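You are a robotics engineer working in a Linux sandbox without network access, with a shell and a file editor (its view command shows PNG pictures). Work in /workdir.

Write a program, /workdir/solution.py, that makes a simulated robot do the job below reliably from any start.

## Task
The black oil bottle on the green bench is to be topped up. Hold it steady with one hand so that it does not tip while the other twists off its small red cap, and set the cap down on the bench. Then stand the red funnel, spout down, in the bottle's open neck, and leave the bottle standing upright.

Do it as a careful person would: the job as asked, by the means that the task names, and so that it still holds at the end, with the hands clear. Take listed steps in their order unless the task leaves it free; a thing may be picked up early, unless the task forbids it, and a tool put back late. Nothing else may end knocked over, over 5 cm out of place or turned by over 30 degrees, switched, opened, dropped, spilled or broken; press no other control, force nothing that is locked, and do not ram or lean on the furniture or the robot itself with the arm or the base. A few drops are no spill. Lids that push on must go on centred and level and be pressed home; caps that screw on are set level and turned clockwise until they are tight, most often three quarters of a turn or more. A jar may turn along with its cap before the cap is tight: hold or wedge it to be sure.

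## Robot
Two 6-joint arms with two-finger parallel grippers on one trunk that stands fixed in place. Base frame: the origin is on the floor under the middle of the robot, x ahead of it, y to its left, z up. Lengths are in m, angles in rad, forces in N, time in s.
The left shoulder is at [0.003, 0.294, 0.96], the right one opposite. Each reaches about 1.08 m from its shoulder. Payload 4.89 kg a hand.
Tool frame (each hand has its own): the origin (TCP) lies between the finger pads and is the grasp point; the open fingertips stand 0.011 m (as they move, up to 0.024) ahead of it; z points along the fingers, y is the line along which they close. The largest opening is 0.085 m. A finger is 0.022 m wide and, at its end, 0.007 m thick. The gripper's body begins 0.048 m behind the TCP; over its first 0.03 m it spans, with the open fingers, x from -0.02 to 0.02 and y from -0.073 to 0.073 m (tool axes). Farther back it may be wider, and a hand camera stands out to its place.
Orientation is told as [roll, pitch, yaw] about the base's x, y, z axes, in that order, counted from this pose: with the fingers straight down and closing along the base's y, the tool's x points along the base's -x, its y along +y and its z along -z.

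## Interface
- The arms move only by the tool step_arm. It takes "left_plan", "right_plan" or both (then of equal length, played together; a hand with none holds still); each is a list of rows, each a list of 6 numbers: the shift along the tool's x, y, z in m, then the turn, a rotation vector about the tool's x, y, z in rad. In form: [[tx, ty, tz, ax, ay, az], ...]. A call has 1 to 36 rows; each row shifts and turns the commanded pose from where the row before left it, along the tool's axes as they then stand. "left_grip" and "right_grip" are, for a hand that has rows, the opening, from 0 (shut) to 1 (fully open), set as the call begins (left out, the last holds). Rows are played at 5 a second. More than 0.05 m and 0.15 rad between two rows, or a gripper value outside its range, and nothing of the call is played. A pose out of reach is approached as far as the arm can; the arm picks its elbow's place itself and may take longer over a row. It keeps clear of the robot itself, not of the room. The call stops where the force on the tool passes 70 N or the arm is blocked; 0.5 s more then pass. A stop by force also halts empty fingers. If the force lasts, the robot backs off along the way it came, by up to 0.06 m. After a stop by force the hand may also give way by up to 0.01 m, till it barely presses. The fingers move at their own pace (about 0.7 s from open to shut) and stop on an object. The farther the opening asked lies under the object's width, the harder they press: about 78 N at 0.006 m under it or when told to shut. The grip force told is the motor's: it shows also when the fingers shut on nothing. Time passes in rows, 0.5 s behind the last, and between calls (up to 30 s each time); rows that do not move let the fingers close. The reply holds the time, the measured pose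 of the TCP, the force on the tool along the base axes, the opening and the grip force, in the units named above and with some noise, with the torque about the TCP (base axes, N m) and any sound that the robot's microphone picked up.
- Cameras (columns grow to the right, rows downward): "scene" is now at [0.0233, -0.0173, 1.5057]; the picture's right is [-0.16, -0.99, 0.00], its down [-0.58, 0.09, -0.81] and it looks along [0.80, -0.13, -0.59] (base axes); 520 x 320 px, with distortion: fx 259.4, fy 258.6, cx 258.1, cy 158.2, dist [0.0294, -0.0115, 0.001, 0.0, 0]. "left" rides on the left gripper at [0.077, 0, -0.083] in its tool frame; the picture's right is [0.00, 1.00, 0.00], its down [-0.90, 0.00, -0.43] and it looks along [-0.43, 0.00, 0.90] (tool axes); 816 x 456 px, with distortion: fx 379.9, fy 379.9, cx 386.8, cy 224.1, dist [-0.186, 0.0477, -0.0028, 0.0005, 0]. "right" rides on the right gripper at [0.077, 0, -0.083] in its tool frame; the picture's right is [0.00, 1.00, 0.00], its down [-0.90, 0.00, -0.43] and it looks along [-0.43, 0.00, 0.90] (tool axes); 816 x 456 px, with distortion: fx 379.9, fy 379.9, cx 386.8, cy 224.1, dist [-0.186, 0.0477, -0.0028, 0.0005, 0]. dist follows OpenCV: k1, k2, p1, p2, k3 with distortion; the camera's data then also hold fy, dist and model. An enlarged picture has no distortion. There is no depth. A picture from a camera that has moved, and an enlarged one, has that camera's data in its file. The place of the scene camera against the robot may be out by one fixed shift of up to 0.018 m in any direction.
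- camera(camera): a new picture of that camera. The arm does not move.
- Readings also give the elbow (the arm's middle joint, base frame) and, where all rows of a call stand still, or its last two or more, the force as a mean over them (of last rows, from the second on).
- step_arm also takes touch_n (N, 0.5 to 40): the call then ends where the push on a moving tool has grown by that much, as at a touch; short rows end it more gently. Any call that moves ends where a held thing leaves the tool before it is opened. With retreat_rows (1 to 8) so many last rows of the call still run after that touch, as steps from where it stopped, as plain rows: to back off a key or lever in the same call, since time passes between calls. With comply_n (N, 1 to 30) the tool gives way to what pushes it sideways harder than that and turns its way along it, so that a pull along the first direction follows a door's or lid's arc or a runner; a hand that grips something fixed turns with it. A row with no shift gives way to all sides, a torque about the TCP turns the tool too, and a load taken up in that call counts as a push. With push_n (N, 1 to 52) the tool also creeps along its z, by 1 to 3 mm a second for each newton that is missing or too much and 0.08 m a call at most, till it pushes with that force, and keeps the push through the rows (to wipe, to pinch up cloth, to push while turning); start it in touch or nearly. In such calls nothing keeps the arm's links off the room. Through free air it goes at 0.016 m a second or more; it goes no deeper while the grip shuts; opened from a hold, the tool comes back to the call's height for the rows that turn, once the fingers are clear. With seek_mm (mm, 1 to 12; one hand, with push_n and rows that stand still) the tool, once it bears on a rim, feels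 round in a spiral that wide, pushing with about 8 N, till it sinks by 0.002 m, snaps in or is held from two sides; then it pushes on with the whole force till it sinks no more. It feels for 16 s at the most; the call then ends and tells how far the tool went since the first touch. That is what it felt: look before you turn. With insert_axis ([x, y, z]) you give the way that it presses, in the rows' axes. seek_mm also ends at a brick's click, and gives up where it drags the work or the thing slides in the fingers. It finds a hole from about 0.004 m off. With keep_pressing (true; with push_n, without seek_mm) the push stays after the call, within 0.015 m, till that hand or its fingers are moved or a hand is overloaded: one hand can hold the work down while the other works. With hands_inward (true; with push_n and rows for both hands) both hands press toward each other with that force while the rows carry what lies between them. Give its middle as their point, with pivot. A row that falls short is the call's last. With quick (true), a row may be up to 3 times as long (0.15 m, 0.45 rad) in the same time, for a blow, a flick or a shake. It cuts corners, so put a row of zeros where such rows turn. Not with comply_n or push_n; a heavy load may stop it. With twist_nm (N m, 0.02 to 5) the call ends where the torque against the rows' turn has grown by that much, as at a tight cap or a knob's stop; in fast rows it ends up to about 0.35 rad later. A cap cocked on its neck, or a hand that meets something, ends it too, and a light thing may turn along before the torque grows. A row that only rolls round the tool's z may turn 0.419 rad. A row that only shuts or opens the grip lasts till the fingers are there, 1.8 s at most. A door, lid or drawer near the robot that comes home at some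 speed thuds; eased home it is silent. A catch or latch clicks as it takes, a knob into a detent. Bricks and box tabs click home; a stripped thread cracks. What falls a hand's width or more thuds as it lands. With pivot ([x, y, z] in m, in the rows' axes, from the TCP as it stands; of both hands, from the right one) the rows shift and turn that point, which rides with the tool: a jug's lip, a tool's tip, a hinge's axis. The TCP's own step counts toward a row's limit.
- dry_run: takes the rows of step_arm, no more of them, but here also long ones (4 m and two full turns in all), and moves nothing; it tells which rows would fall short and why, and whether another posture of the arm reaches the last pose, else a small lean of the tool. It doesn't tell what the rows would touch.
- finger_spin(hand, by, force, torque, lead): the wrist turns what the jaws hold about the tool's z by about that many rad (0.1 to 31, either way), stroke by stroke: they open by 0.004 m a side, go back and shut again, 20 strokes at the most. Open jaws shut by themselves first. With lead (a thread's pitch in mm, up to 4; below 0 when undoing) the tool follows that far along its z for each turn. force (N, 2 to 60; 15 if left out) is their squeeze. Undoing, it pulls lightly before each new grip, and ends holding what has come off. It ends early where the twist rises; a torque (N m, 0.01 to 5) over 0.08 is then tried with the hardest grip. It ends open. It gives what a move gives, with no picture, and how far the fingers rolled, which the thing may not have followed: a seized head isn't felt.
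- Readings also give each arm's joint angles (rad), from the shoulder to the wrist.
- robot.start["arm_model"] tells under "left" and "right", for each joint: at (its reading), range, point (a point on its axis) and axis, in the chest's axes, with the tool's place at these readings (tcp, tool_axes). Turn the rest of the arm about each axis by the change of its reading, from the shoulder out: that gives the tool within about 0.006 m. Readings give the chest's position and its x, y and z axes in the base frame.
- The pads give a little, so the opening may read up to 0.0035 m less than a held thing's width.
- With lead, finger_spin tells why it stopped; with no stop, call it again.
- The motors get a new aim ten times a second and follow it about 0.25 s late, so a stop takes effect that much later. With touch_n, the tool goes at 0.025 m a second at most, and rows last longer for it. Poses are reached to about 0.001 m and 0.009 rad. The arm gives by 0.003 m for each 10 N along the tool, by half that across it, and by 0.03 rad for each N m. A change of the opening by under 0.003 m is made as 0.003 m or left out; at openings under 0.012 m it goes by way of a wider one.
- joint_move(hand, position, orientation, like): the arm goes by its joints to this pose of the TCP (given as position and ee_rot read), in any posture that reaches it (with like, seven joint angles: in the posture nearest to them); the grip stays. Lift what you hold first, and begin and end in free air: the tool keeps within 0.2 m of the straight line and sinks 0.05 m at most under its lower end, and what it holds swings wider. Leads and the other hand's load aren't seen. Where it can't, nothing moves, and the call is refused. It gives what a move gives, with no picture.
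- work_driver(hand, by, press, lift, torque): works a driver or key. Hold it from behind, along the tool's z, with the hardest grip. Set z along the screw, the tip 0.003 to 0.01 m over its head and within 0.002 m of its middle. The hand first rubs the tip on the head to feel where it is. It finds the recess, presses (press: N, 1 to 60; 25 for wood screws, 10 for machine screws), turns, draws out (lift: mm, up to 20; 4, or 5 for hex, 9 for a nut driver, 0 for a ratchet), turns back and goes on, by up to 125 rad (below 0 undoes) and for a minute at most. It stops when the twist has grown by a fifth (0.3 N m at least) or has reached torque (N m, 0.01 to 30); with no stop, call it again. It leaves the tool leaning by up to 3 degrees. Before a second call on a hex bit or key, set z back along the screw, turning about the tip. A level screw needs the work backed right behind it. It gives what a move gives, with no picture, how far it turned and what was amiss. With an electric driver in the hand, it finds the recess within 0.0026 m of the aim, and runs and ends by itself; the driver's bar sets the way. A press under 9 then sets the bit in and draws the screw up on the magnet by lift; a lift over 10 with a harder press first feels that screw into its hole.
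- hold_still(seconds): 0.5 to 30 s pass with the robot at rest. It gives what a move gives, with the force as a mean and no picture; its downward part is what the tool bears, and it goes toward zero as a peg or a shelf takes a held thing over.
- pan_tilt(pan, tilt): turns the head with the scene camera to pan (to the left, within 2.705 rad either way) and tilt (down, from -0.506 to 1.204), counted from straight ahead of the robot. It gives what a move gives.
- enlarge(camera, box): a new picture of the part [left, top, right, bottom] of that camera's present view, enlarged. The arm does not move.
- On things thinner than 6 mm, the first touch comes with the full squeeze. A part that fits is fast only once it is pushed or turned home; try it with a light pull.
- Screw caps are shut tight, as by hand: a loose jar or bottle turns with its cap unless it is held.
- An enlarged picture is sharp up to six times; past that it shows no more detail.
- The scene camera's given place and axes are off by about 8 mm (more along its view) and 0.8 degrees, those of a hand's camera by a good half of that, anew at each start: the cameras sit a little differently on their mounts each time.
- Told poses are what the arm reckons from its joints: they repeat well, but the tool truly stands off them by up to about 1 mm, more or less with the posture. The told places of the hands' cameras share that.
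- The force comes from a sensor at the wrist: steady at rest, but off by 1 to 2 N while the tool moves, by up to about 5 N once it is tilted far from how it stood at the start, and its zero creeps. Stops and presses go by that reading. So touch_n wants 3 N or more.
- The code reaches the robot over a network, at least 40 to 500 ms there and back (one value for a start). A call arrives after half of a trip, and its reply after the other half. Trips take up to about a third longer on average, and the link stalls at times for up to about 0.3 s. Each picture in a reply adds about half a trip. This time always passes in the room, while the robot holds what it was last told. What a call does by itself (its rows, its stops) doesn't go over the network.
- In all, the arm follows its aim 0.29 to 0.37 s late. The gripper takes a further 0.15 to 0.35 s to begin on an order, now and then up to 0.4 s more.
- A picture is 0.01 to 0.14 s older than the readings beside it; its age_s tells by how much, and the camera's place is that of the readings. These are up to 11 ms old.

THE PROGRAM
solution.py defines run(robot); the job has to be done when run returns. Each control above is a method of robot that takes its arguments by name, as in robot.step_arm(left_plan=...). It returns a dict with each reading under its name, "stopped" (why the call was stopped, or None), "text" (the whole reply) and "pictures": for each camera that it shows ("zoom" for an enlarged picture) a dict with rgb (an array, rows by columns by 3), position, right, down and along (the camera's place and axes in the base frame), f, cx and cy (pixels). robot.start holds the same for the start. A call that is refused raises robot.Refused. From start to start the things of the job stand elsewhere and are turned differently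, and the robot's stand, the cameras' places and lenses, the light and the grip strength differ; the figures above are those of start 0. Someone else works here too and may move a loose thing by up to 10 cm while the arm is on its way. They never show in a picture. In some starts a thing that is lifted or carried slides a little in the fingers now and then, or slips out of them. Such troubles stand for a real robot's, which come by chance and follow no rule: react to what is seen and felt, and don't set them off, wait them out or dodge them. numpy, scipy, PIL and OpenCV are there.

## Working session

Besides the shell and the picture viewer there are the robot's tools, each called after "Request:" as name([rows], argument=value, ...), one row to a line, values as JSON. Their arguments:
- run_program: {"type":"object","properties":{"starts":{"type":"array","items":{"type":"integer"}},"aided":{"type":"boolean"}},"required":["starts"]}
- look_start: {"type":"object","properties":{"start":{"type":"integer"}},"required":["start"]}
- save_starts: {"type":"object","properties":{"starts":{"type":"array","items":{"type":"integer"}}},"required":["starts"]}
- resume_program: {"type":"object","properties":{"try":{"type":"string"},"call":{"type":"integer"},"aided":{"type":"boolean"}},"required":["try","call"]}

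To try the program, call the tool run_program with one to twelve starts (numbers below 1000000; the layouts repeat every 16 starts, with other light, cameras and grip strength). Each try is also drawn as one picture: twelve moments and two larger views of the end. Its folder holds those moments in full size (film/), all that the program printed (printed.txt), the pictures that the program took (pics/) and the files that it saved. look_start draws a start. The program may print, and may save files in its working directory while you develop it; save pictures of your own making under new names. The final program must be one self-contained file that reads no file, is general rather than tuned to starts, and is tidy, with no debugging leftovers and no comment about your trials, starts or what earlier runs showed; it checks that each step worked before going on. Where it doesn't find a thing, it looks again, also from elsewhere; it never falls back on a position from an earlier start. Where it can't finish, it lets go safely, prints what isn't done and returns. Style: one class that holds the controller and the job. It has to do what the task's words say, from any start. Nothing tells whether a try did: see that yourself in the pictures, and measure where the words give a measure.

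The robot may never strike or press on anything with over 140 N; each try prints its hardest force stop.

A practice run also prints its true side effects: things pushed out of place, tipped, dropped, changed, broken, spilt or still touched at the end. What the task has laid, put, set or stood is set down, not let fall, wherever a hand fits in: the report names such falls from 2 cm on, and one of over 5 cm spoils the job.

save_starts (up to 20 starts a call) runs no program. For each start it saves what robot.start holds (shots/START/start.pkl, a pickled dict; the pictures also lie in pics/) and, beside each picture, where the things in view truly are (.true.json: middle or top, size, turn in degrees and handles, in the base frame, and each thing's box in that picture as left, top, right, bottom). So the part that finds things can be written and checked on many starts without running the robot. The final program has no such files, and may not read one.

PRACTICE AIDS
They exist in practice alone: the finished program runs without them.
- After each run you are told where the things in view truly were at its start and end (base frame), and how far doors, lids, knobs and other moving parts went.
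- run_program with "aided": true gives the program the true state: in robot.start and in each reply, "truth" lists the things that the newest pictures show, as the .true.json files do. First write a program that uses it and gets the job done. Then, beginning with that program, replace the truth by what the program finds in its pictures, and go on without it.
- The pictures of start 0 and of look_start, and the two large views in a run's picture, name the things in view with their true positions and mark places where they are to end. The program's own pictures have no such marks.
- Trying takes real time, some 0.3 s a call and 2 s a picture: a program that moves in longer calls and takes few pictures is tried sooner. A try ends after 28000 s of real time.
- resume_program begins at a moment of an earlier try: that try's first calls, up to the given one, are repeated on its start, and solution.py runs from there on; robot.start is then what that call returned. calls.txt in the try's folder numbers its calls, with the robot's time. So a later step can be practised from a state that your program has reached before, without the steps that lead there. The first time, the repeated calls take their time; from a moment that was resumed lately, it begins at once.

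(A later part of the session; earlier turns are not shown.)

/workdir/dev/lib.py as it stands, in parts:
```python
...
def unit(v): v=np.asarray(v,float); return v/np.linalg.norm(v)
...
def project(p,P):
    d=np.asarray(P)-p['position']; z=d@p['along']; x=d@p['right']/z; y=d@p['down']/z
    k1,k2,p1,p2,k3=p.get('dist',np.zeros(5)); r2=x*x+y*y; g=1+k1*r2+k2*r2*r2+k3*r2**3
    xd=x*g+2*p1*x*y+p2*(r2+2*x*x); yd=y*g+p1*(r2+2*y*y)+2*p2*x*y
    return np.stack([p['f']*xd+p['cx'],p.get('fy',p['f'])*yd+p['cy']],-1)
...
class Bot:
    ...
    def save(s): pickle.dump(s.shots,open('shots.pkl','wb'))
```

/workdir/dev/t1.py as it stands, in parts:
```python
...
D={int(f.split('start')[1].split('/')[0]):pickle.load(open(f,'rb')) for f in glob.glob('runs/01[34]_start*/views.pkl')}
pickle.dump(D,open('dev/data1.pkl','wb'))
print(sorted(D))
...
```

View /workdir/pics/s.png

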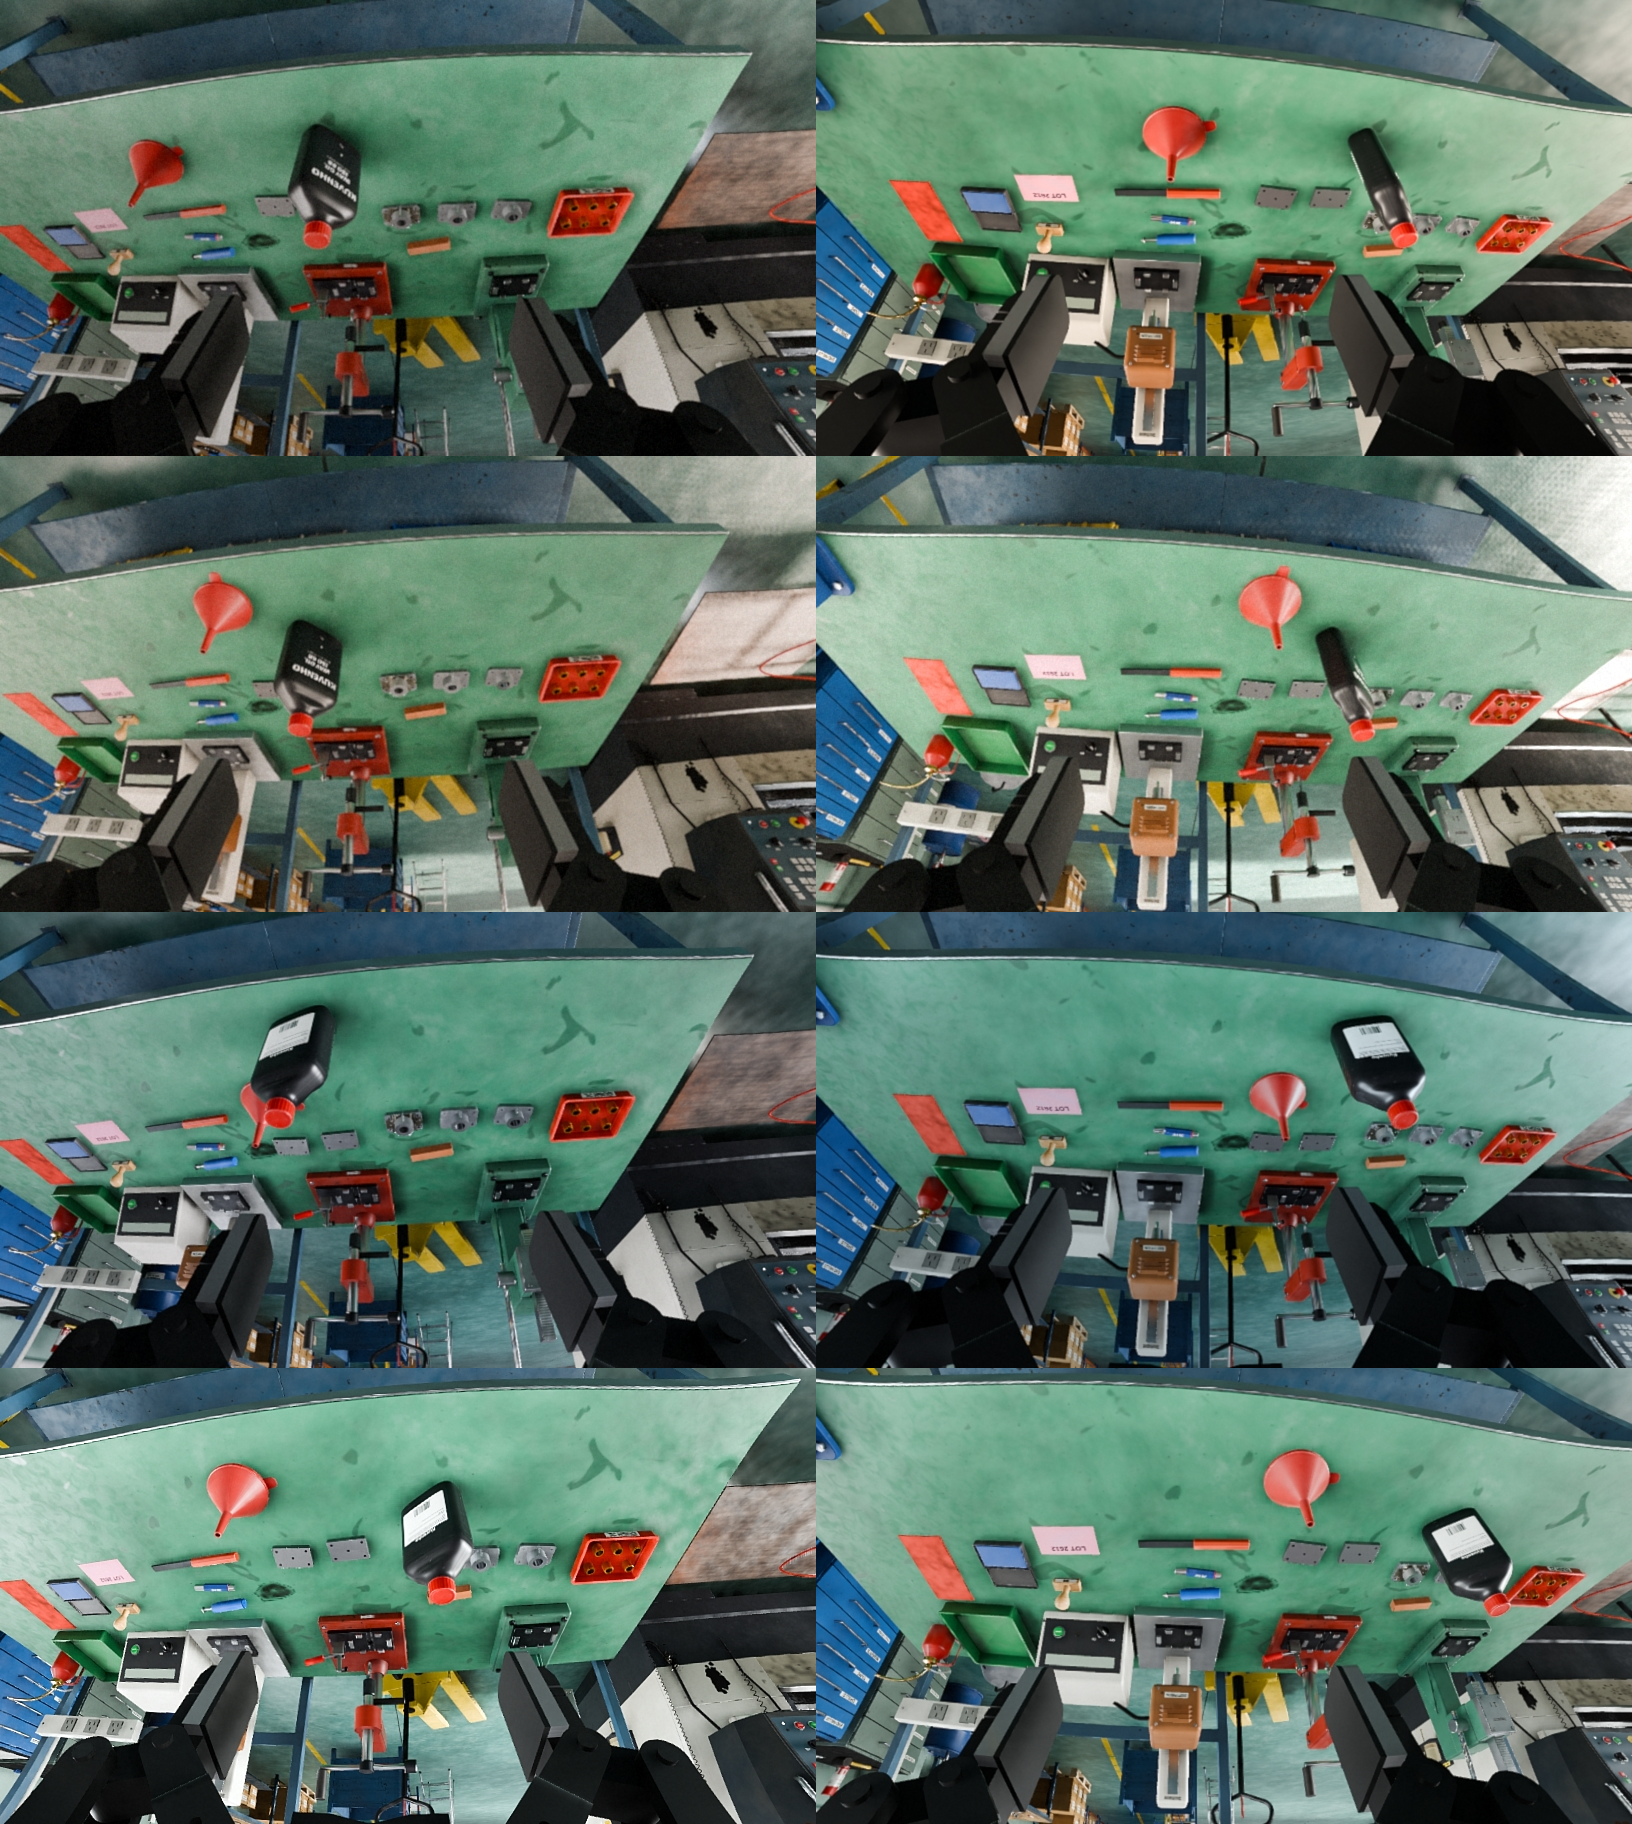

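View /workdir/pics/s2.png

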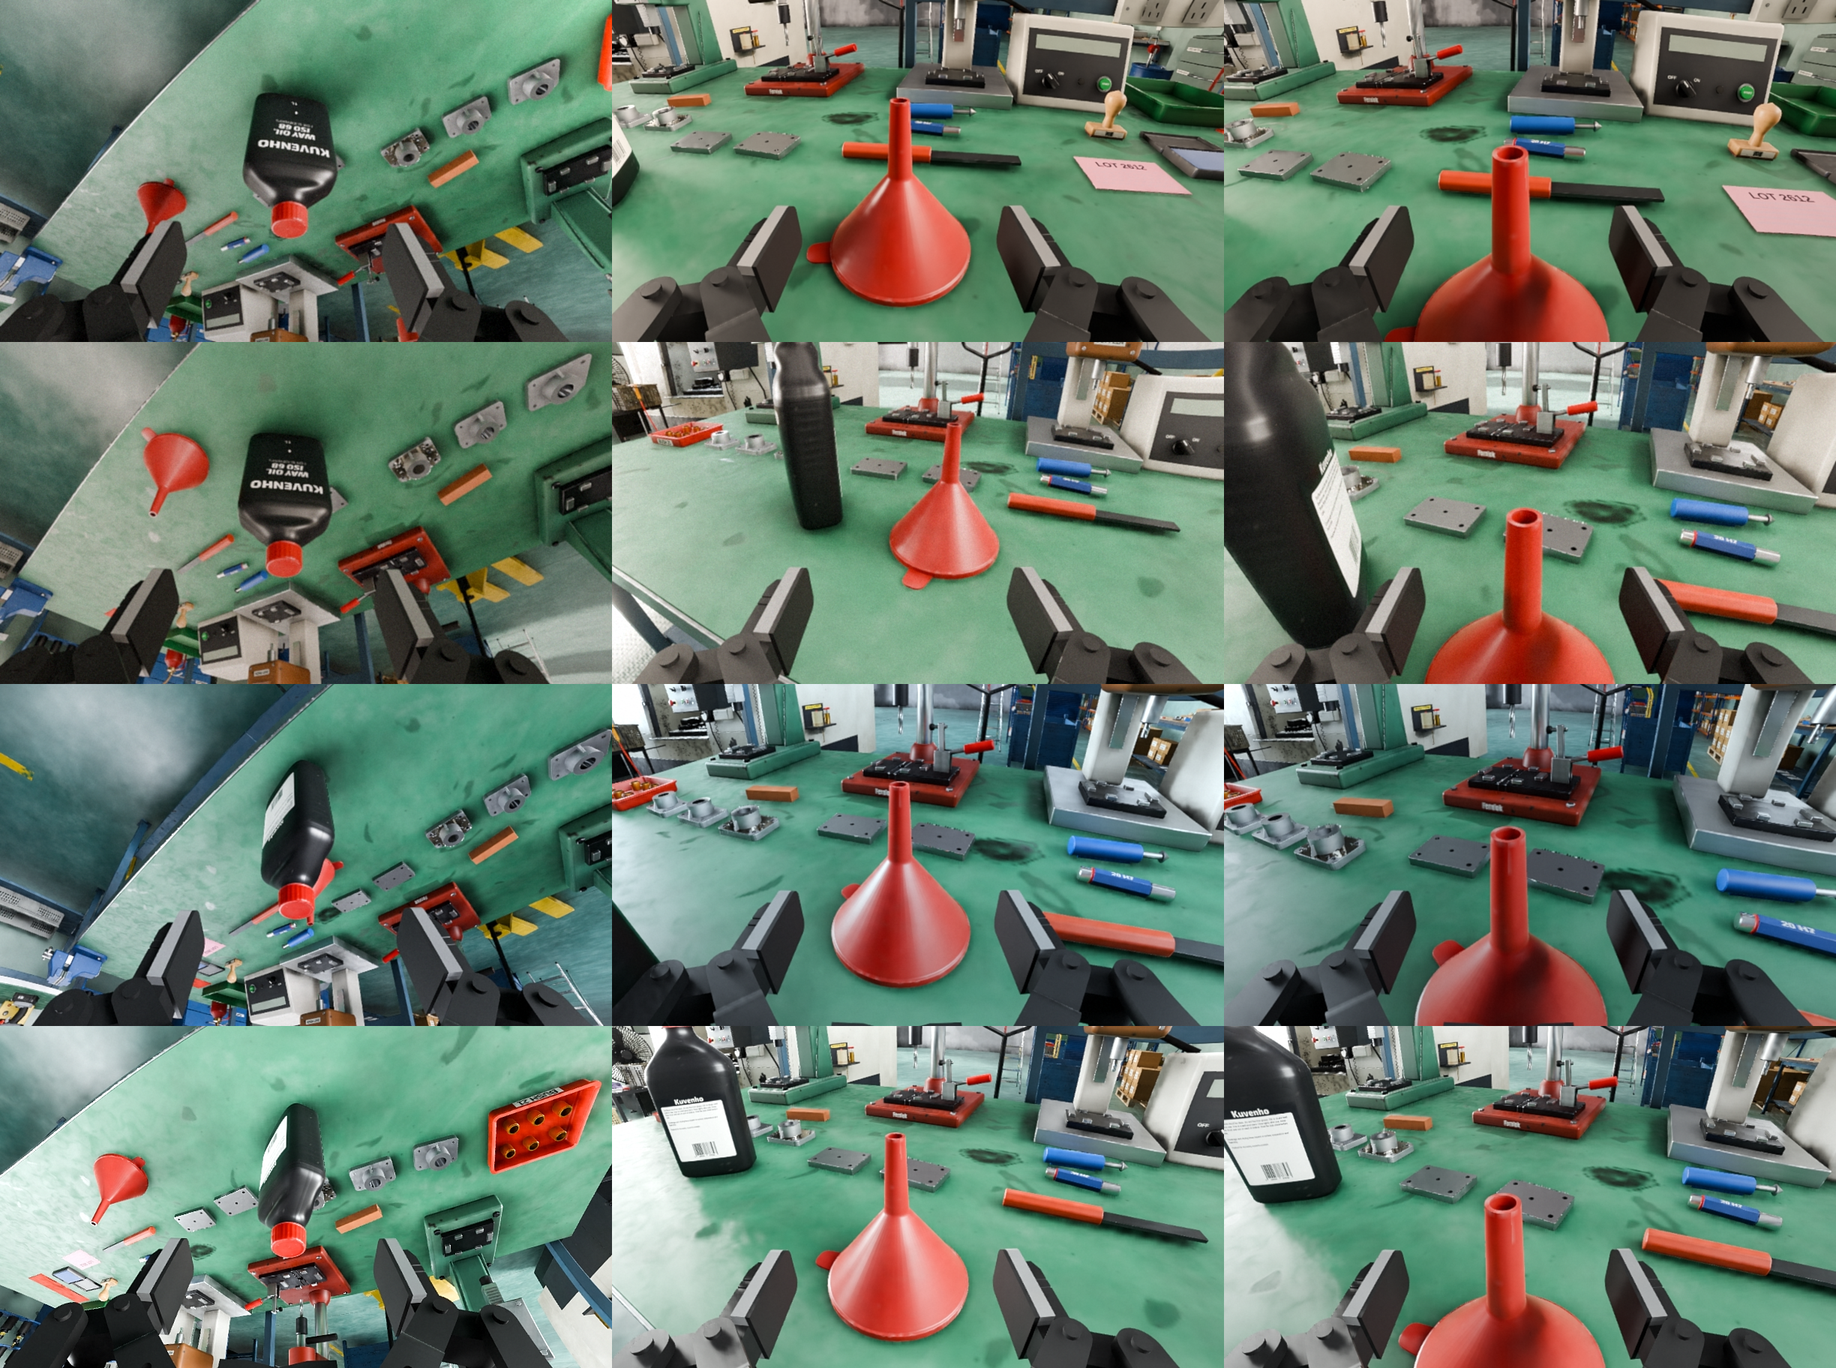

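```bash
cd /workdir; cat > dev/cal.py <<'E'
import sys; sys.path.insert(0,'dev')
from lib import *
from scipy.optimize import minimize
from PIL import Image
D=pickle.load(open('dev/data1.pkl','rb'))
# edges of the pad at +y: (x0,y0,z0),(x1,y1,z1), y counted from the pad's face
def edges(g,c):
    E=[((.011,c['in'],-.024),(.011,c['in'],.006)),((.011,c['out'],-.024),(.011,c['out'],.002)),((-.011,0,-.020),(-.011,0,.006)),
       ((.011,c['in']+.001,c['near']),(.011,c['out']-.001,c['near'])),((-.008,0,c['near']),(.009,0,c['near'])),((-.006,0,c['tip']),(.006,0,c['tip']))]
    out=[]
    for s in(1,-1):
        for a,b in E:
            out.append((np.linspace(a,b,14)+[0,g/2,0])*[1,s,1])
    return np.array(out)
C=dict(near=-.0265,tip=.011,out=.0075); C['in']=.0015
def local(v):
    R,P=v['R'],v['P']
    return dict(v,position=np.array([0.0773,0,-0.0833]),right=np.array([0,1.,0]),along=unit([-0.4305,0,0.9026]),down=unit([-0.9026,0,-0.4305]))
def samp(im,uv): return cv2.remap(im,uv[...,0].astype(np.float32),uv[...,1].astype(np.float32),cv2.INTER_LINEAR,borderMode=cv2.BORDER_REPLICATE)
def fit(views):
    L=local(views[0]); E=edges(views[0]['gap'],C)
    uv=project(L,E); t=uv[:,-1]-uv[:,0]; t/=np.linalg.norm(t,axis=1,keepdims=True); n=np.stack([-t[:,1],t[:,0]],1)[:,None]
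    x=np.zeros(4)
    G=[np.log(v['rgb'].astype(np.float32).mean(2)+25) for v in views]
    def uvs(x):
        u=project(dict(L,position=L['position']+x[:3]*1e-3),E)-[L['cx'],L['cy']]; a=x[3]*0.005
        return u@np.array([[np.cos(a),np.sin(a)],[-np.sin(a),np.cos(a)]])+[L['cx'],L['cy']]
    for sig,stage in((3,0),(1.5,1),(0.8,1)):
        B=[cv2.GaussianBlur(g,(0,0),sig) for g in G]
        def score(x):
            u=uvs(x); return -sum(np.sqrt(np.abs((samp(b,u+n*sig)-samp(b,u-n*sig)).mean(1))+.01).sum() for b in B)/len(B)
        if stage==0:
            grid=[np.r_[a,b,c,0] for a in range(-12,13,2) for b in range(-12,13,2) for c in range(-12,13,2)]
            x=min(grid,key=score).astype(float)
        r=minimize(score,x,method='Nelder-Mead',options=dict(initial_simplex=x+np.vstack([np.zeros(4),np.eye(4)*sig/3]),xatol=.02,fatol=1e-3)); x=r.x
    u=uvs(x); off=np.arange(-8,8.1,.5)
    prof=np.array([np.mean([samp(g,u+n*o).mean(1) for g in G],0) for o in off])
    return x,r.fun,u,prof
if __name__=='__main__':
    X=[];PR=[];ims=[]
    for s in sorted(D):
        for h in('left','right'):
            vs=[v for v in D[s] if v['cam']==h and v['tag'] in('start','survey')]
            x,f,u,prof=fit(vs); X.append(x); PR.append(prof)
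            x2=fit([[v for v in D[s] if v['cam']==h][-1]])[0]
            print(s,h,x.round(1),round(f,2),(x2-x).round(1))
            if len(ims)<6:
                im=cv2.resize((255*(vs[1]['rgb']/255.)**0.6).astype(np.uint8),None,fx=2,fy=2,interpolation=cv2.INTER_CUBIC)
                for p in u.reshape(-1,2): cv2.circle(im,tuple(int(round(k)) for k in (p+.5)*2-.5),1,(255,0,0),-1)
                ims.append(np.hstack([im[500:,280:580],im[500:,960:1260]]))
    X=np.array(X); print(X.mean(0).round(2),X.std(0).round(2))
    P=np.mean(PR,0); g=np.diff(P,axis=0); off=np.arange(-8,8,.5)+.25
    for k in range(12):
        i=np.argsort(-np.abs(g[:,k]))[:1]; print(k,off[i],g[i,k].round(2),(g[::2,k]*100).round().astype(int))
    Image.fromarray(np.vstack([np.hstack(ims[:3]),np.hstack(ims[3:])])).save('pics/s.png')
E
time python dev/cal.py
```

```text
32 left [0.1 2.3 1.9 2.7] -6.22 [ 0.3 -0.5  1.7  1.5]
32 right [-5.2  1.4  0.   0. ] -5.56 [-0.1  0.1 -1.8 -0.5]
33 left [ 3.4 -6.9 -8.3  0.5] -6.63 [ 1.1 -0.5  0.1  4.3]
33 right [ 1.7 -0.6 -4.6  2.3] -5.76 [-0.3  0.6 -2.3 -2.5]
34 left [1.2 0.3 1.6 3.2] -5.37 [ 0.2  0.3  0.2 -1.4]
34 right [ 1.9  5.7 -1.7  1.5] -4.94 [-4.3 -2.9  3.7 -0.6]
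35 left [2.2 5.5 4.9 2.8] -5.96 [ 0.  -0.2 -0.1  0.9]
35 right [ 2.  -3.9  3.5  1.3] -5.67 [-0.3  0.3 -2.  -1.2]
36 left [ 6.8 -0.7 -4.   3.2] -5.9 [ 0.2  0.7  0.7 -2.2]
36 right [-0.  -3.4  2.3 -0.4] -6.44 [-0.1  0.2 -0.1 -0.6]
38 left [ 2.6  1.5 -5.7 -0.8] -5.47 [ 0.  -0.1 -0.2  0.7]
38 right [1.7 1.7 0.  4.4] -6.1 [-0.3  1.6 -1.2 -5.5]
40 left [ 4.2 -6.  -5.   4.6] -5.76 [ 0.2  1.2  0.6 -4.1]
40 right [ 0.4 -4.8  0.1  5.2] -6.06 [-0.2  1.6 -1.1 -4.7]
41 left [-1.6  1.4 -0.8  0.7] -5.62 [ 0.  -0.1 -1.6  0.9]
41 right [-1.1  0.4  3.9 -0.2] -5.98 [-0.   0.1 -1.4 -0.3]
42 left [ 2.1 -5.4  1.9  1.4] -5.42 [ 2.2  1.3  0.  -0.7]
42 right [-1.9  1.7 -3.   2.6] -5.16 [-1.7 -0.1 -1.  -3.2]
43 left [-7.2  0.9 10.1  0.9] -5.59 [ 0.   1.   0.6 -3.2]
43 right [ 1.8 -2.4  6.1  1.6] -5.79 [-0.1  0.7 -1.9 -2.6]
44 left [ 1.1 -0.9 -2.8  0.9] -5.62 [ 0.  -0.  -0.1  0.1]
44 right [-6.7 -0.9  7.3  1.3] -5.61 [ 0.1  0.3 -1.6 -1.1]
45 left [-2.2 -2.7  2.4 -0.5] -5.91 [-0.2 -0.1 -1.6  0.7]
45 right [-1.3 -3.2  4.2  1.9] -5.35 [-0.2  0.2 -1.5 -0.4]
46 left [ 1.8 -1.8  3.3  1.9] -6.42 [ 0.3 -0.3  1.6  1.4]
46 right [ 6.1 -2.  -6.9  3.1] -6.2 [-0.1  0.4 -0.3 -2. ]
47 left [-1.9  1.8 -2.3 -0.1] -5.7 [ 0.  -0.1 -0.1  0.5]
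47 right [-3.1  1.3 -2.9 -0.3] -6.48 [-0.1 -0.   0.1  0.1]
48 left [-1.  -0.6  3.5 -0.8] -6.35 [ 0.2 -0.1  0.1  0.8]
48 right [-5.4 -0.5  7.3 -1.4] -5.74 [-0.1  0.1 -1.3 -0. ]
49 left [0.5 1.3 1.7 1.7] -5.34 [-1.2 -0.7  0.9 -0.3]
49 right [ 0.6 -2.8 -0.8  2.9] -5.2 [-0.5  0.3 -2.  -1.4]
50 left [2.6 3.9 7.  3.6] -5.93 [-0.1  1.2 -1.2 -3.7]
50 right [-0.3 -0.3  3.3  1.5] -5.54 [-0.3  0.1 -1.8 -0.2]
51 left [1.5 2.5 5.4 2.1] -6.06 [-0.3  1.6 -1.  -5. ]
51 right [-2.   1.2  3.4  0.9] -5.62 [-0.2  0.4 -1.6 -1.8]
52 left [ 1.6  1.1 -1.6  3.1] -5.9 [-0.3  0.8 -2.1 -2.8]
52 right [ 5.1  1.3 -1.9  0.5] -6.7 [ 0.1  0.1 -0.2 -0.6]
53 left [ 3.2  3.9 -8.1 -0.5] -5.63 [ 1.  -0.3  0.2  2.7]
53 right [0.7 2.9 4.6 1.1] -5.81 [-0.2  0.7 -1.8 -2.5]
54 left [ 3.4 -5.1 -1.8  5.5] -6.05 [-0.2  1.4 -1.2 -4.5]
54 right [-0.4  1.5 -2.6  2.5] -5.66 [-0.1  0.5 -2.  -1.6]
55 left [2.8 0.1 1.2 1.4] -5.85 [ 0.1 -0.3  0.1  1.4]
55 right [-3.9  1.9  9.2  2.5] -5.65 [-0.3  0.7 -1.8 -2.9]
[ 0.41 -0.18  0.81  1.64] [3.07 2.91 4.44 1.64]
0 [0.75] [0.2] [ 0  0 -1 -5 -9 -5 -2  3 18 17  6  1  0  0  1  1]
1 [-1.25] [-0.2] [  0   0   0   0  -1  -5 -16 -19  -5   1   1   1   1   1   2   3]
2 [1.25] [-0.14] [  0   0   0   0   0   0   0  -1  -7 -14  -9  -1   0   0   0   0]
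3 [1.25] [-0.06] [ 0  0 -1 -1 -1 -2 -2 -3 -5 -6 -4 -3 -3 -4 -2 -1]
4 [-5.25] [-0.06] [-1 -2 -5 -6 -3 -1  1  4  5  3  0  0  3  1 -1 -1]
5 [-2.75] [-0.05] [ 0  0  0 -1 -4 -5 -3 -3 -4 -1  0  0  0  0  0  0]
6 [-0.75] [-0.24] [  0   0   0   0   0  -2 -13 -24 -12   0   2   7   7   3   0   0]
7 [1.75] [0.2] [-11  -5  -3  -3  -3  -2  -1   0   8  20  16   5   0   0   0   0]
8 [-0.75] [0.11] [ 0  1  1  0  0  0  6 11  6  1  0  0  0  0  0  0]
9 [0.25] [0.07] [1 2 3 3 2 1 1 3 7 4 1 1 2 5 5 2]
10 [3.75] [0.12] [ 1  1 -2 -5 -4 -1 -4 -8  0  3  2  9 11  3  1  1]
11 [1.25] [0.11] [ 0  1  1  0  0  1  4  7  9 11  7  1  0  0  0  0]
real	0m24.186s
user	0m21.790s
sys	0m0.485s
```

View /workdir/pics/s.png

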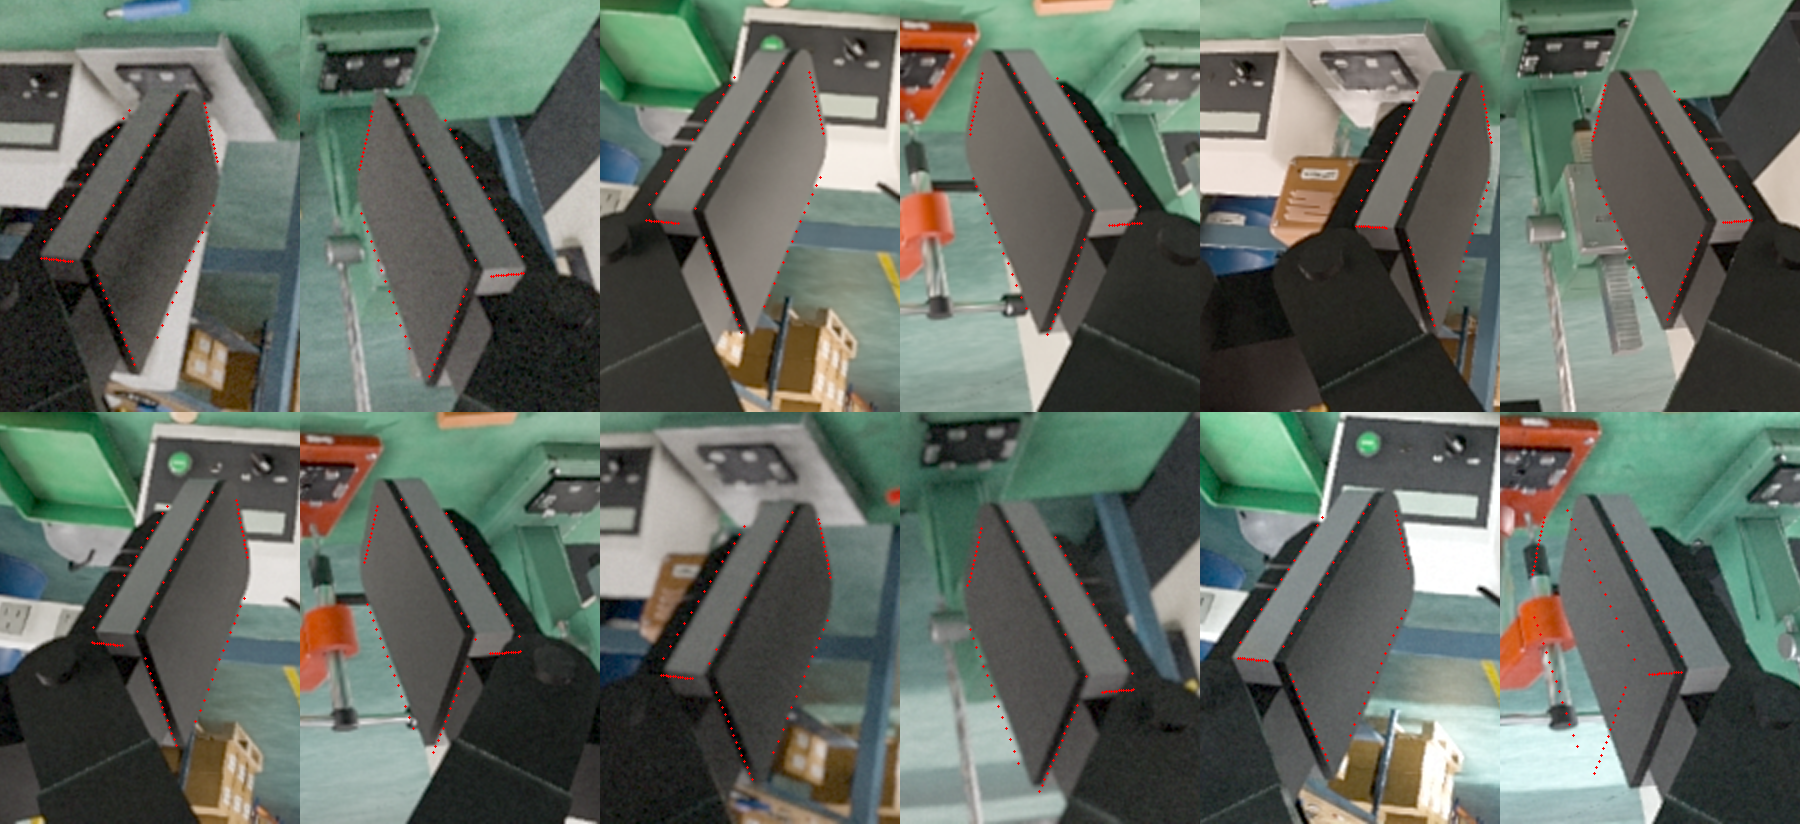

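```bash
cd /workdir; cat > dev/cal.py <<'E'
import sys; sys.path.insert(0,'dev')
from lib import *
from scipy.optimize import minimize
from PIL import Image
D=pickle.load(open('dev/data1.pkl','rb'))
# (start, end, towards the brighter side)
def edges(g,c):
    X=.011
    E=[((X,c['in'],-.024),(X,c['in'],.006),(0,1,0)),((X,c['out'],-.024),(X,c['out'],.001),(0,-1,0)),((-c['far'],0,-.020),(-c['far'],0,.006),(-1,0,0)),
       ((X,0,-.024),(X,0,.006),(-1,0,0)),((-.009,0,c['near']),(.009,0,c['near']),(0,0,1)),((-.006,0,c['tip']),(.006,0,c['tip']),(0,0,1))]
    P=np.array([(np.linspace(a,b,14)+[0,g/2,0])*[1,s,1] for s in(1,-1) for a,b,n in E])
    N=np.array([np.array(n)*[1,s,1] for s in(1,-1) for a,b,n in E])
    return P,N
C={'in':.0013,'out':.0068,'far':.011,'near':-.0265,'tip':.011}
def local(v):
    return dict(v,position=np.array([0.0773,0,-0.0833]),right=np.array([0,1.,0]),along=unit([-0.4305,0,0.9026]),down=unit([-0.9026,0,-0.4305]))
def samp(im,uv): return cv2.remap(im,uv[...,0].astype(np.float32),uv[...,1].astype(np.float32),cv2.INTER_LINEAR,borderMode=cv2.BORDER_REPLICATE)
def fit(views,C,x=None):
    L=local(views[0]); E,N=edges(0.0852,C)
    uv=project(L,E); t=uv[:,-1]-uv[:,0]; t/=np.linalg.norm(t,axis=1,keepdims=True); n=np.stack([-t[:,1],t[:,0]],1)
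    n=(n*np.sign(((project(L,E[:,7]+1e-3*N)-uv[:,7])*n).sum(1))[:,None])[:,None]
    G=np.mean([np.log(v['rgb'].astype(np.float32).mean(2)+25) for v in views],0)
    def uvs(x,E=E):
        u=project(dict(L,position=L['position']+x[:3]*1e-3),E)-[L['cx'],L['cy']]; a=x[3]*0.005
        return u@np.array([[np.cos(a),np.sin(a)],[-np.sin(a),np.cos(a)]])+[L['cx'],L['cy']]
    for sig in ((2.5,1.4,0.8) if x is None else (0.8,)):
        b=cv2.GaussianBlur(G,(0,0),sig)
        def score(x):
            u=uvs(x); return -np.tanh((samp(b,u+n*sig)-samp(b,u-n*sig))/0.35).mean()
        if x is None:
            grid=[np.r_[a,bb,c,0] for a in np.arange(-12,12.1,1.5) for bb in np.arange(-12,12.1,1) for c in np.arange(-15,15.1,1.5)]
            x=min(grid,key=score).astype(float)
        r=minimize(score,x,method='Nelder-Mead',options=dict(initial_simplex=x+np.vstack([np.zeros(4),np.eye(4)*sig/3]),xatol=.02,fatol=1e-4)); x=r.x
    off=np.arange(-1.5,1.51,.05)*1e-3
    prof=np.array([(samp(b,uvs(x,E+N[:,None]*o)+n*.8)-samp(b,uvs(x,E+N[:,None]*o)-n*.8)).mean(1) for o in off])
    return x,r.fun,uvs(x),prof,off
if __name__=='__main__':
    keys=[(s,h) for s in sorted(D) for h in('left','right')]; X={k:None for k in keys}
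    for it in range(5):
        PR=[];F=[]
        for s,h in keys:
            vs=[v for v in D[s] if v['cam']==h and v['tag'] in('start','survey')]
            X[s,h],f,u,prof,off=fit(vs,C,X[s,h]); PR.append(prof); F.append(f)
        P=np.mean(PR,0); pk=off[P.argmax(0)]; print(it,(pk*1e3).round(2),P.max(0).round(2),np.round(np.sort(F)[[0,20,-3,-2,-1]],2))
        m=(pk[:6]+pk[6:])/2
        C['in']+=m[0]; C['out']-=m[1]; C['far']+=m[2]; C['near']+=m[4]; C['tip']+=m[5]
        A=np.array(list(X.values())); print({k:round(v*1e3,2) for k,v in C.items()},A.mean(0).round(2),A.std(0).round(2))
    dd=[]
    for s,h in keys:
        x2=fit([[v for v in D[s] if v['cam']==h][-1]],C)[0]; dd.append(x2-X[s,h])
    dd=np.array(dd); print(np.abs(dd).max(0).round(2),dd.std(0).round(2), dd[::2].mean(0).round(2),dd[1::2].mean(0).round(2))
    pickle.dump(X,open('dev/cal.pkl','wb'))
E
time python dev/cal.py
```

```text
0 [ 0.15  0.15 -0.15  0.    0.05 -0.05  0.1   0.15 -0.25  0.    0.1  -0.25] [0.53 0.51 0.35 0.27 0.26 0.23 0.55 0.51 0.27 0.2  0.4  0.42] [-0.81 -0.71 -0.63 -0.63 -0.61]
{'in': np.float64(1.43), 'out': np.float64(6.65), 'far': np.float64(10.8), 'near': np.float64(-26.42), 'tip': np.float64(10.85)} [-0.26  0.17 -0.19 -0.06] [3.09 2.7  4.31 0.99]
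1 [ 0.   -0.05  0.    0.    0.    0.1   0.    0.   -0.05  0.    0.05 -0.05] [0.53 0.52 0.35 0.27 0.26 0.23 0.55 0.51 0.27 0.2  0.41 0.43] [-0.82 -0.72 -0.64 -0.63 -0.61]
{'in': np.float64(1.43), 'out': np.float64(6.67), 'far': np.float64(10.78), 'near': np.float64(-26.4), 'tip': np.float64(10.88)} [-0.24  0.17 -0.16 -0.05] [3.09 2.7  4.31 0.98]
2 [ 0.    0.    0.05 -0.05  0.    0.1   0.    0.    0.    0.    0.05 -0.05] [0.53 0.52 0.35 0.27 0.26 0.23 0.55 0.51 0.27 0.2  0.4  0.43] [-0.82 -0.72 -0.64 -0.63 -0.61]
{'in': np.float64(1.43), 'out': np.float64(6.67), 'far': np.float64(10.8), 'near': np.float64(-26.37), 'tip': np.float64(10.9)} [-0.23  0.17 -0.14 -0.06] [3.09 2.71 4.31 0.97]
3 [ 0.    0.    0.   -0.05  0.    0.1   0.    0.   -0.05  0.    0.   -0.05] [0.53 0.52 0.35 0.27 0.26 0.23 0.55 0.51 0.27 0.2  0.4  0.43] [-0.82 -0.72 -0.64 -0.63 -0.61]
{'in': np.float64(1.43), 'out': np.float64(6.67), 'far': np.float64(10.78), 'near': np.float64(-26.37), 'tip': np.float64(10.93)} [-0.23  0.17 -0.12 -0.06] [3.09 2.71 4.31 0.97]
4 [ 0.    0.    0.05 -0.05  0.    0.05  0.    0.   -0.05  0.    0.   -0.1 ] [0.53 0.52 0.35 0.27 0.26 0.23 0.55 0.51 0.27 0.2  0.4  0.43] [-0.82 -0.72 -0.64 -0.63 -0.61]
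{'in': np.float64(1.43), 'out': np.float64(6.67), 'far': np.float64(10.78), 'near': np.float64(-26.37), 'tip': np.float64(10.9)} [-0.23  0.17 -0.11 -0.08] [3.09 2.72 4.31 0.97]
[0.15 1.33 0.76 4.28] [0.05 0.21 0.13 0.7 ] [-0.01 -0.02 -0.01  0.1 ] [-0.05 -0.03 -0.03  0.08]
real	1m10.112s
user	1m3.533s
sys	0m0.235s
```

```bash
cd /workdir
cat > dev/see.py <<'E'
import sys; sys.path.insert(0,'dev')
from lib import *
from types import SimpleNamespace
from scipy.optimize import minimize
from PIL import Image
D=pickle.load(open('dev/data1.pkl','rb')); CAL=pickle.load(open('dev/cal.pkl','rb'))
def slice_(height,half_length,half_width=None,corner=None):
    half_width=half_width or half_length; corner=corner or half_width
    a=(np.arange(24)+0.5)*np.pi/12; d=np.column_stack([np.cos(a),np.sin(a)])
    return np.column_stack([corner*d+np.sign(d)*[half_length-corner,half_width-corner],np.full(24,height)])
def loft(colour,*sl): return [(colour,np.vstack([slice_(*a),slice_(*b)])) for a,b in zip(sl,sl[1:])]
def mkview(v,off):
    K=np.array([[v['f'],0,v['cx']],[0,v['fy'],v['cy']],[0,0,1]]); pad=np.array([90,40]); c=np.array([v['cx'],v['cy']])+pad
    N=np.array([[v['f'],0,c[0]],[0,v['f'],c[1]],[0,0,1]]); h,w=v['rgb'].shape[:2]
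    m=cv2.initUndistortRectifyMap(K,np.asarray(v['dist'],float),None,N,(w+2*pad[0],h+2*pad[1]),cv2.CV_32FC1)
    rgb=cv2.remap(cv2.GaussianBlur(v['rgb'].astype(np.float32),(0,0),0.7),*m,cv2.INTER_LINEAR,borderMode=cv2.BORDER_REPLICATE)
    seen=((m[0]>=0)&(m[0]<=w-1)&(m[1]>=0)&(m[1]<=h-1)).astype(np.uint8)
    V=SimpleNamespace(rgb=rgb,origin=v['position']+v['R']@off,axes=np.array([v['right'],v['down'],v['along']]),f=v['f'],centre=c)
    g=v['gap']/2
    for s in(1,-1):
        for lo,hi in(((-.013,g-.001,-.03),(.013,g+.015,.013)),((-.021,g-.012,-.075),(.021,g+.035,-.026))):
            P=np.array(np.meshgrid(*zip(lo,hi))).reshape(3,-1).T*[1,s,1]
            cv2.fillConvexPoly(seen,cv2.convexHull(proj(V,P@v['R'].T+v['P']).round().astype(np.int32)),0)
    r,g,b=cv2.split(rgb); val=rgb.max(2)
    hue=(r-g)/(r+g+20)
    green=np.clip((np.minimum(g-r,g-b+0.06*g)/(g+15)-0.06)/0.08,0,1)
    level=np.median(val[green*seen>0.9]) if (green*seen>0.9).sum()>2000 else 130
    dark=np.clip((0.55-val/level)/0.2,0,1)*(1-green)
    red=np.clip(hue/0.3,0,1)
    V.seen=seen; V.green=green; V.level=level
    V.maps={'red':(2*red-1+0.7*dark*(1-red))*seen,'black':(1.25*dark*(1-red)-0.25-0.75*green)*seen}
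    V.maps={k:m.astype(np.float32) for k,m in V.maps.items()}
    return V
def proj(V,P):
    q=(P-V.origin)@V.axes.T
    return np.clip(V.f*q[...,:2]/np.maximum(q[...,2:],0.01)+V.centre,-4000,4000)
def outline(V,pieces,margin=0):
    px=[proj(V,P) for c,P in pieces]; al=np.vstack(px); size=V.seen.shape[::-1]
    lo=np.clip(al.min(0)-margin,0,size).astype(int); hi=np.clip(al.max(0)+margin+2,0,size).astype(int)
    if (hi<=lo).any(): return
    for col in V.maps:
        ps=[p for p,(c,_) in zip(px,pieces) if c==col]
        if not ps: continue
        m=np.zeros((hi-lo)[::-1],np.uint8)
        for p in ps: cv2.fillConvexPoly(m,cv2.convexHull(((p-lo)*16).astype(np.int32)),1,cv2.LINE_8,4)
        yield m,V.maps[col][lo[1]:hi[1],lo[0]:hi[0]]
def score(views,pieces): return sum(float(np.sum(e,where=m.view(bool))) for V in views for m,e in outline(V,pieces))
def place(shape,p,R): return [(c,P@R.T+p) for c,P in shape]
def fit(views,fn,x0,step):
    x=np.array(x0,float); step=np.array(step,float)
    for k in(1,0.3):
        r=minimize(lambda u:-score(views,fn(x+u*step*k)),np.zeros(len(x)),method='Nelder-Mead',options=dict(initial_simplex=np.vstack([np.zeros(len(x)),np.eye(len(x))])-0.25,xatol=0.05,fatol=np.inf))
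        x=x+r.x*step*k
    return x,-r.fun
def draw(V,pieces,pad=25):
    im=np.clip(V.rgb,0,255).astype(np.uint8).copy(); m=np.zeros(im.shape[:2],np.uint8)
    for c,P in pieces: cv2.fillConvexPoly(m,cv2.convexHull((proj(V,P)*16).astype(np.int32)),1,cv2.LINE_8,4)
    ys,xs=np.nonzero(m); im[(cv2.dilate(m,np.ones((3,3)))-m)>0]=(255,255,0)
    return im[max(ys.min()-pad,0):ys.max()+pad,max(xs.min()-pad,0):xs.max()+pad]
VIEWS={s:[(v,mkview(v,CAL[s,v['cam']][:3]*1e-3)) for v in D[s] if v['tag']!='start'] for s in sorted(D)}
E
cat > dev/t2.py <<'E'
from see import *
rows=[]
for s,tag in((32,'close'),(42,'close'),(53,'near'),(35,'at'),(53,'survey')):
    V=[V for v,V in VIEWS[s] if v['tag']==tag][0]
    rows.append(np.hstack([V.rgb]+[np.repeat((V.maps[k][...,None]+1)*127,3,2) for k in('red','black')]))
im=Image.fromarray(np.clip(np.vstack(rows),0,255).astype(np.uint8)); im.resize((im.width*3//5,im.height*3//5),Image.LANCZOS).save('pics/s.png')
print([int(V.level) for s in VIEWS for v,V in VIEWS[s]])
E
PYTHONPATH=dev python dev/t2.py
```

```text
Traceback (most recent call last):
  File "/workdir/dev/t2.py", line 1, in <module>
    from see import *
  File "/workdir/dev/see.py", line 2, in <module>
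    from lib import *
  File "/workdir/dev/lib.py", line 1, in <module>
    import numpy as np, pickle, cv2
ModuleNotFoundError: No module named 'cv2'
```

View /workdir/pics/s.png

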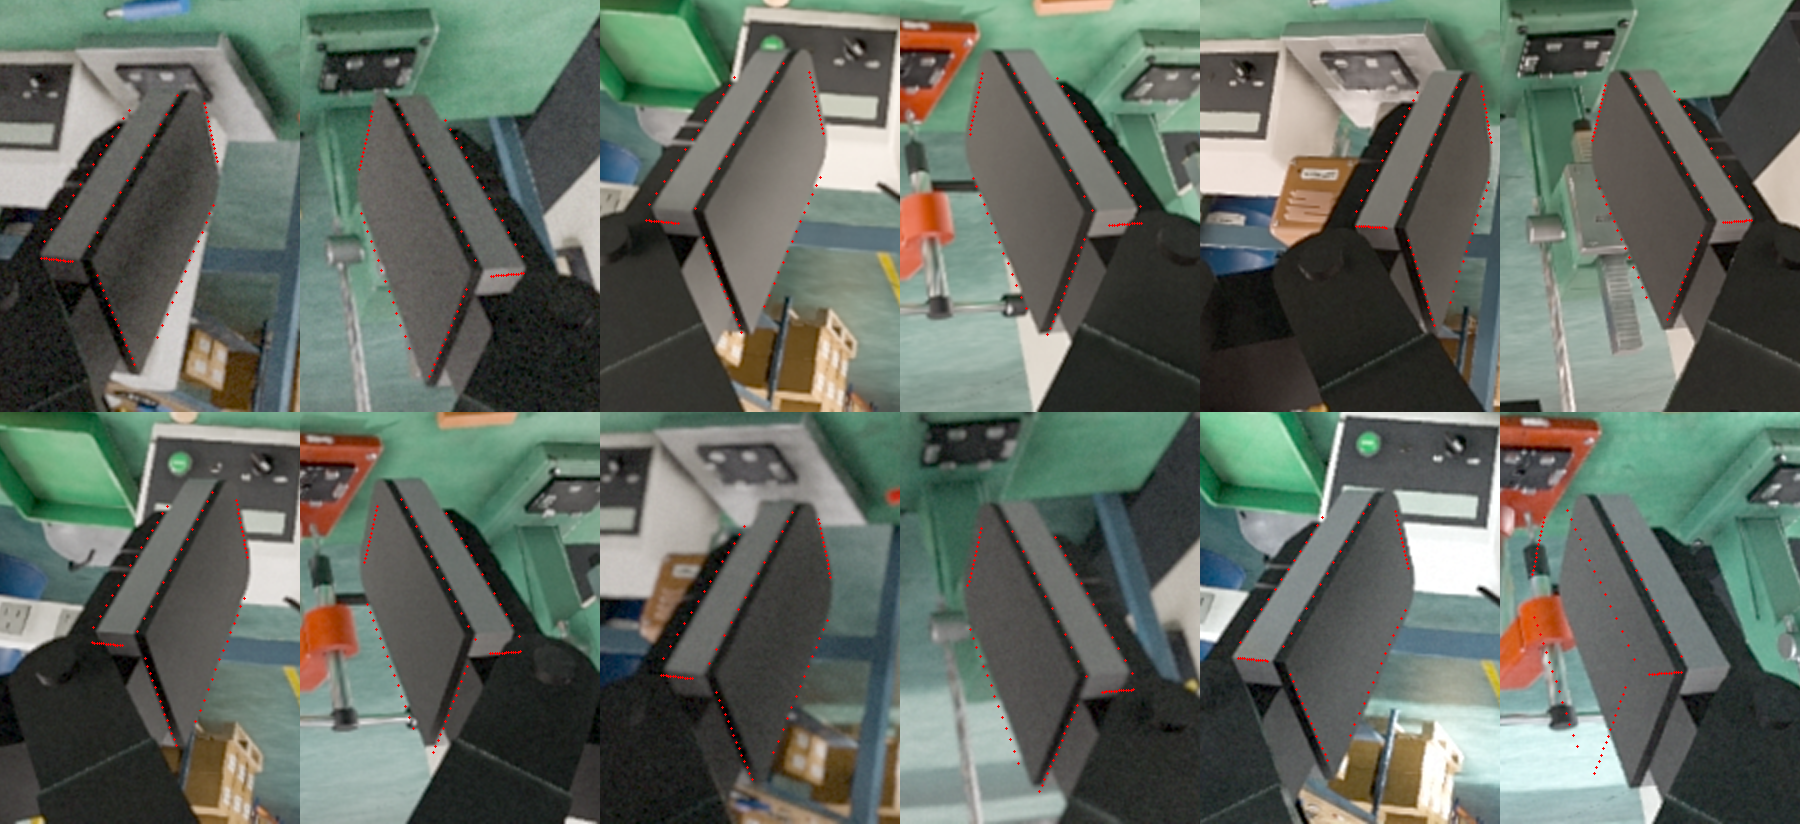

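```bash
cd /workdir; python dev/t2.py
```

```text
[137, 158, 142, 154, 147, 127, 146, 130, 147, 111, 142, 158, 106, 134, 111, 184, 114, 176, 173, 111, 161, 144, 181, 118, 164, 172, 143, 160, 153, 153, 158, 135, 148, 163, 150, 149, 168, 143, 171, 184, 124, 165, 162, 172, 170, 162, 171, 156, 171, 136, 158, 122, 143, 151, 130, 140, 150, 147, 146, 148, 145, 134, 117, 142, 141, 122, 136, 120, 144, 133, 138, 145, 128, 142, 127, 116, 111, 148, 172, 128, 158, 135, 128, 157, 133, 151, 134, 160, 156, 151, 146, 149, 140, 131, 147, 138, 131, 138, 159, 161, 140, 152, 141, 144, 154, 146, 139, 118, 147, 135, 130, 132, 145, 153, 118, 148, 151, 136, 157, 169, 158, 157, 161, 156, 153, 155, 158, 165, 165, 140, 152, 155, 154, 177, 165, 182, 161, 165, 168, 152, 134, 148, 120, 154, 157, 119, 156, 135, 153, 124, 152, 150, 151, 141]
```

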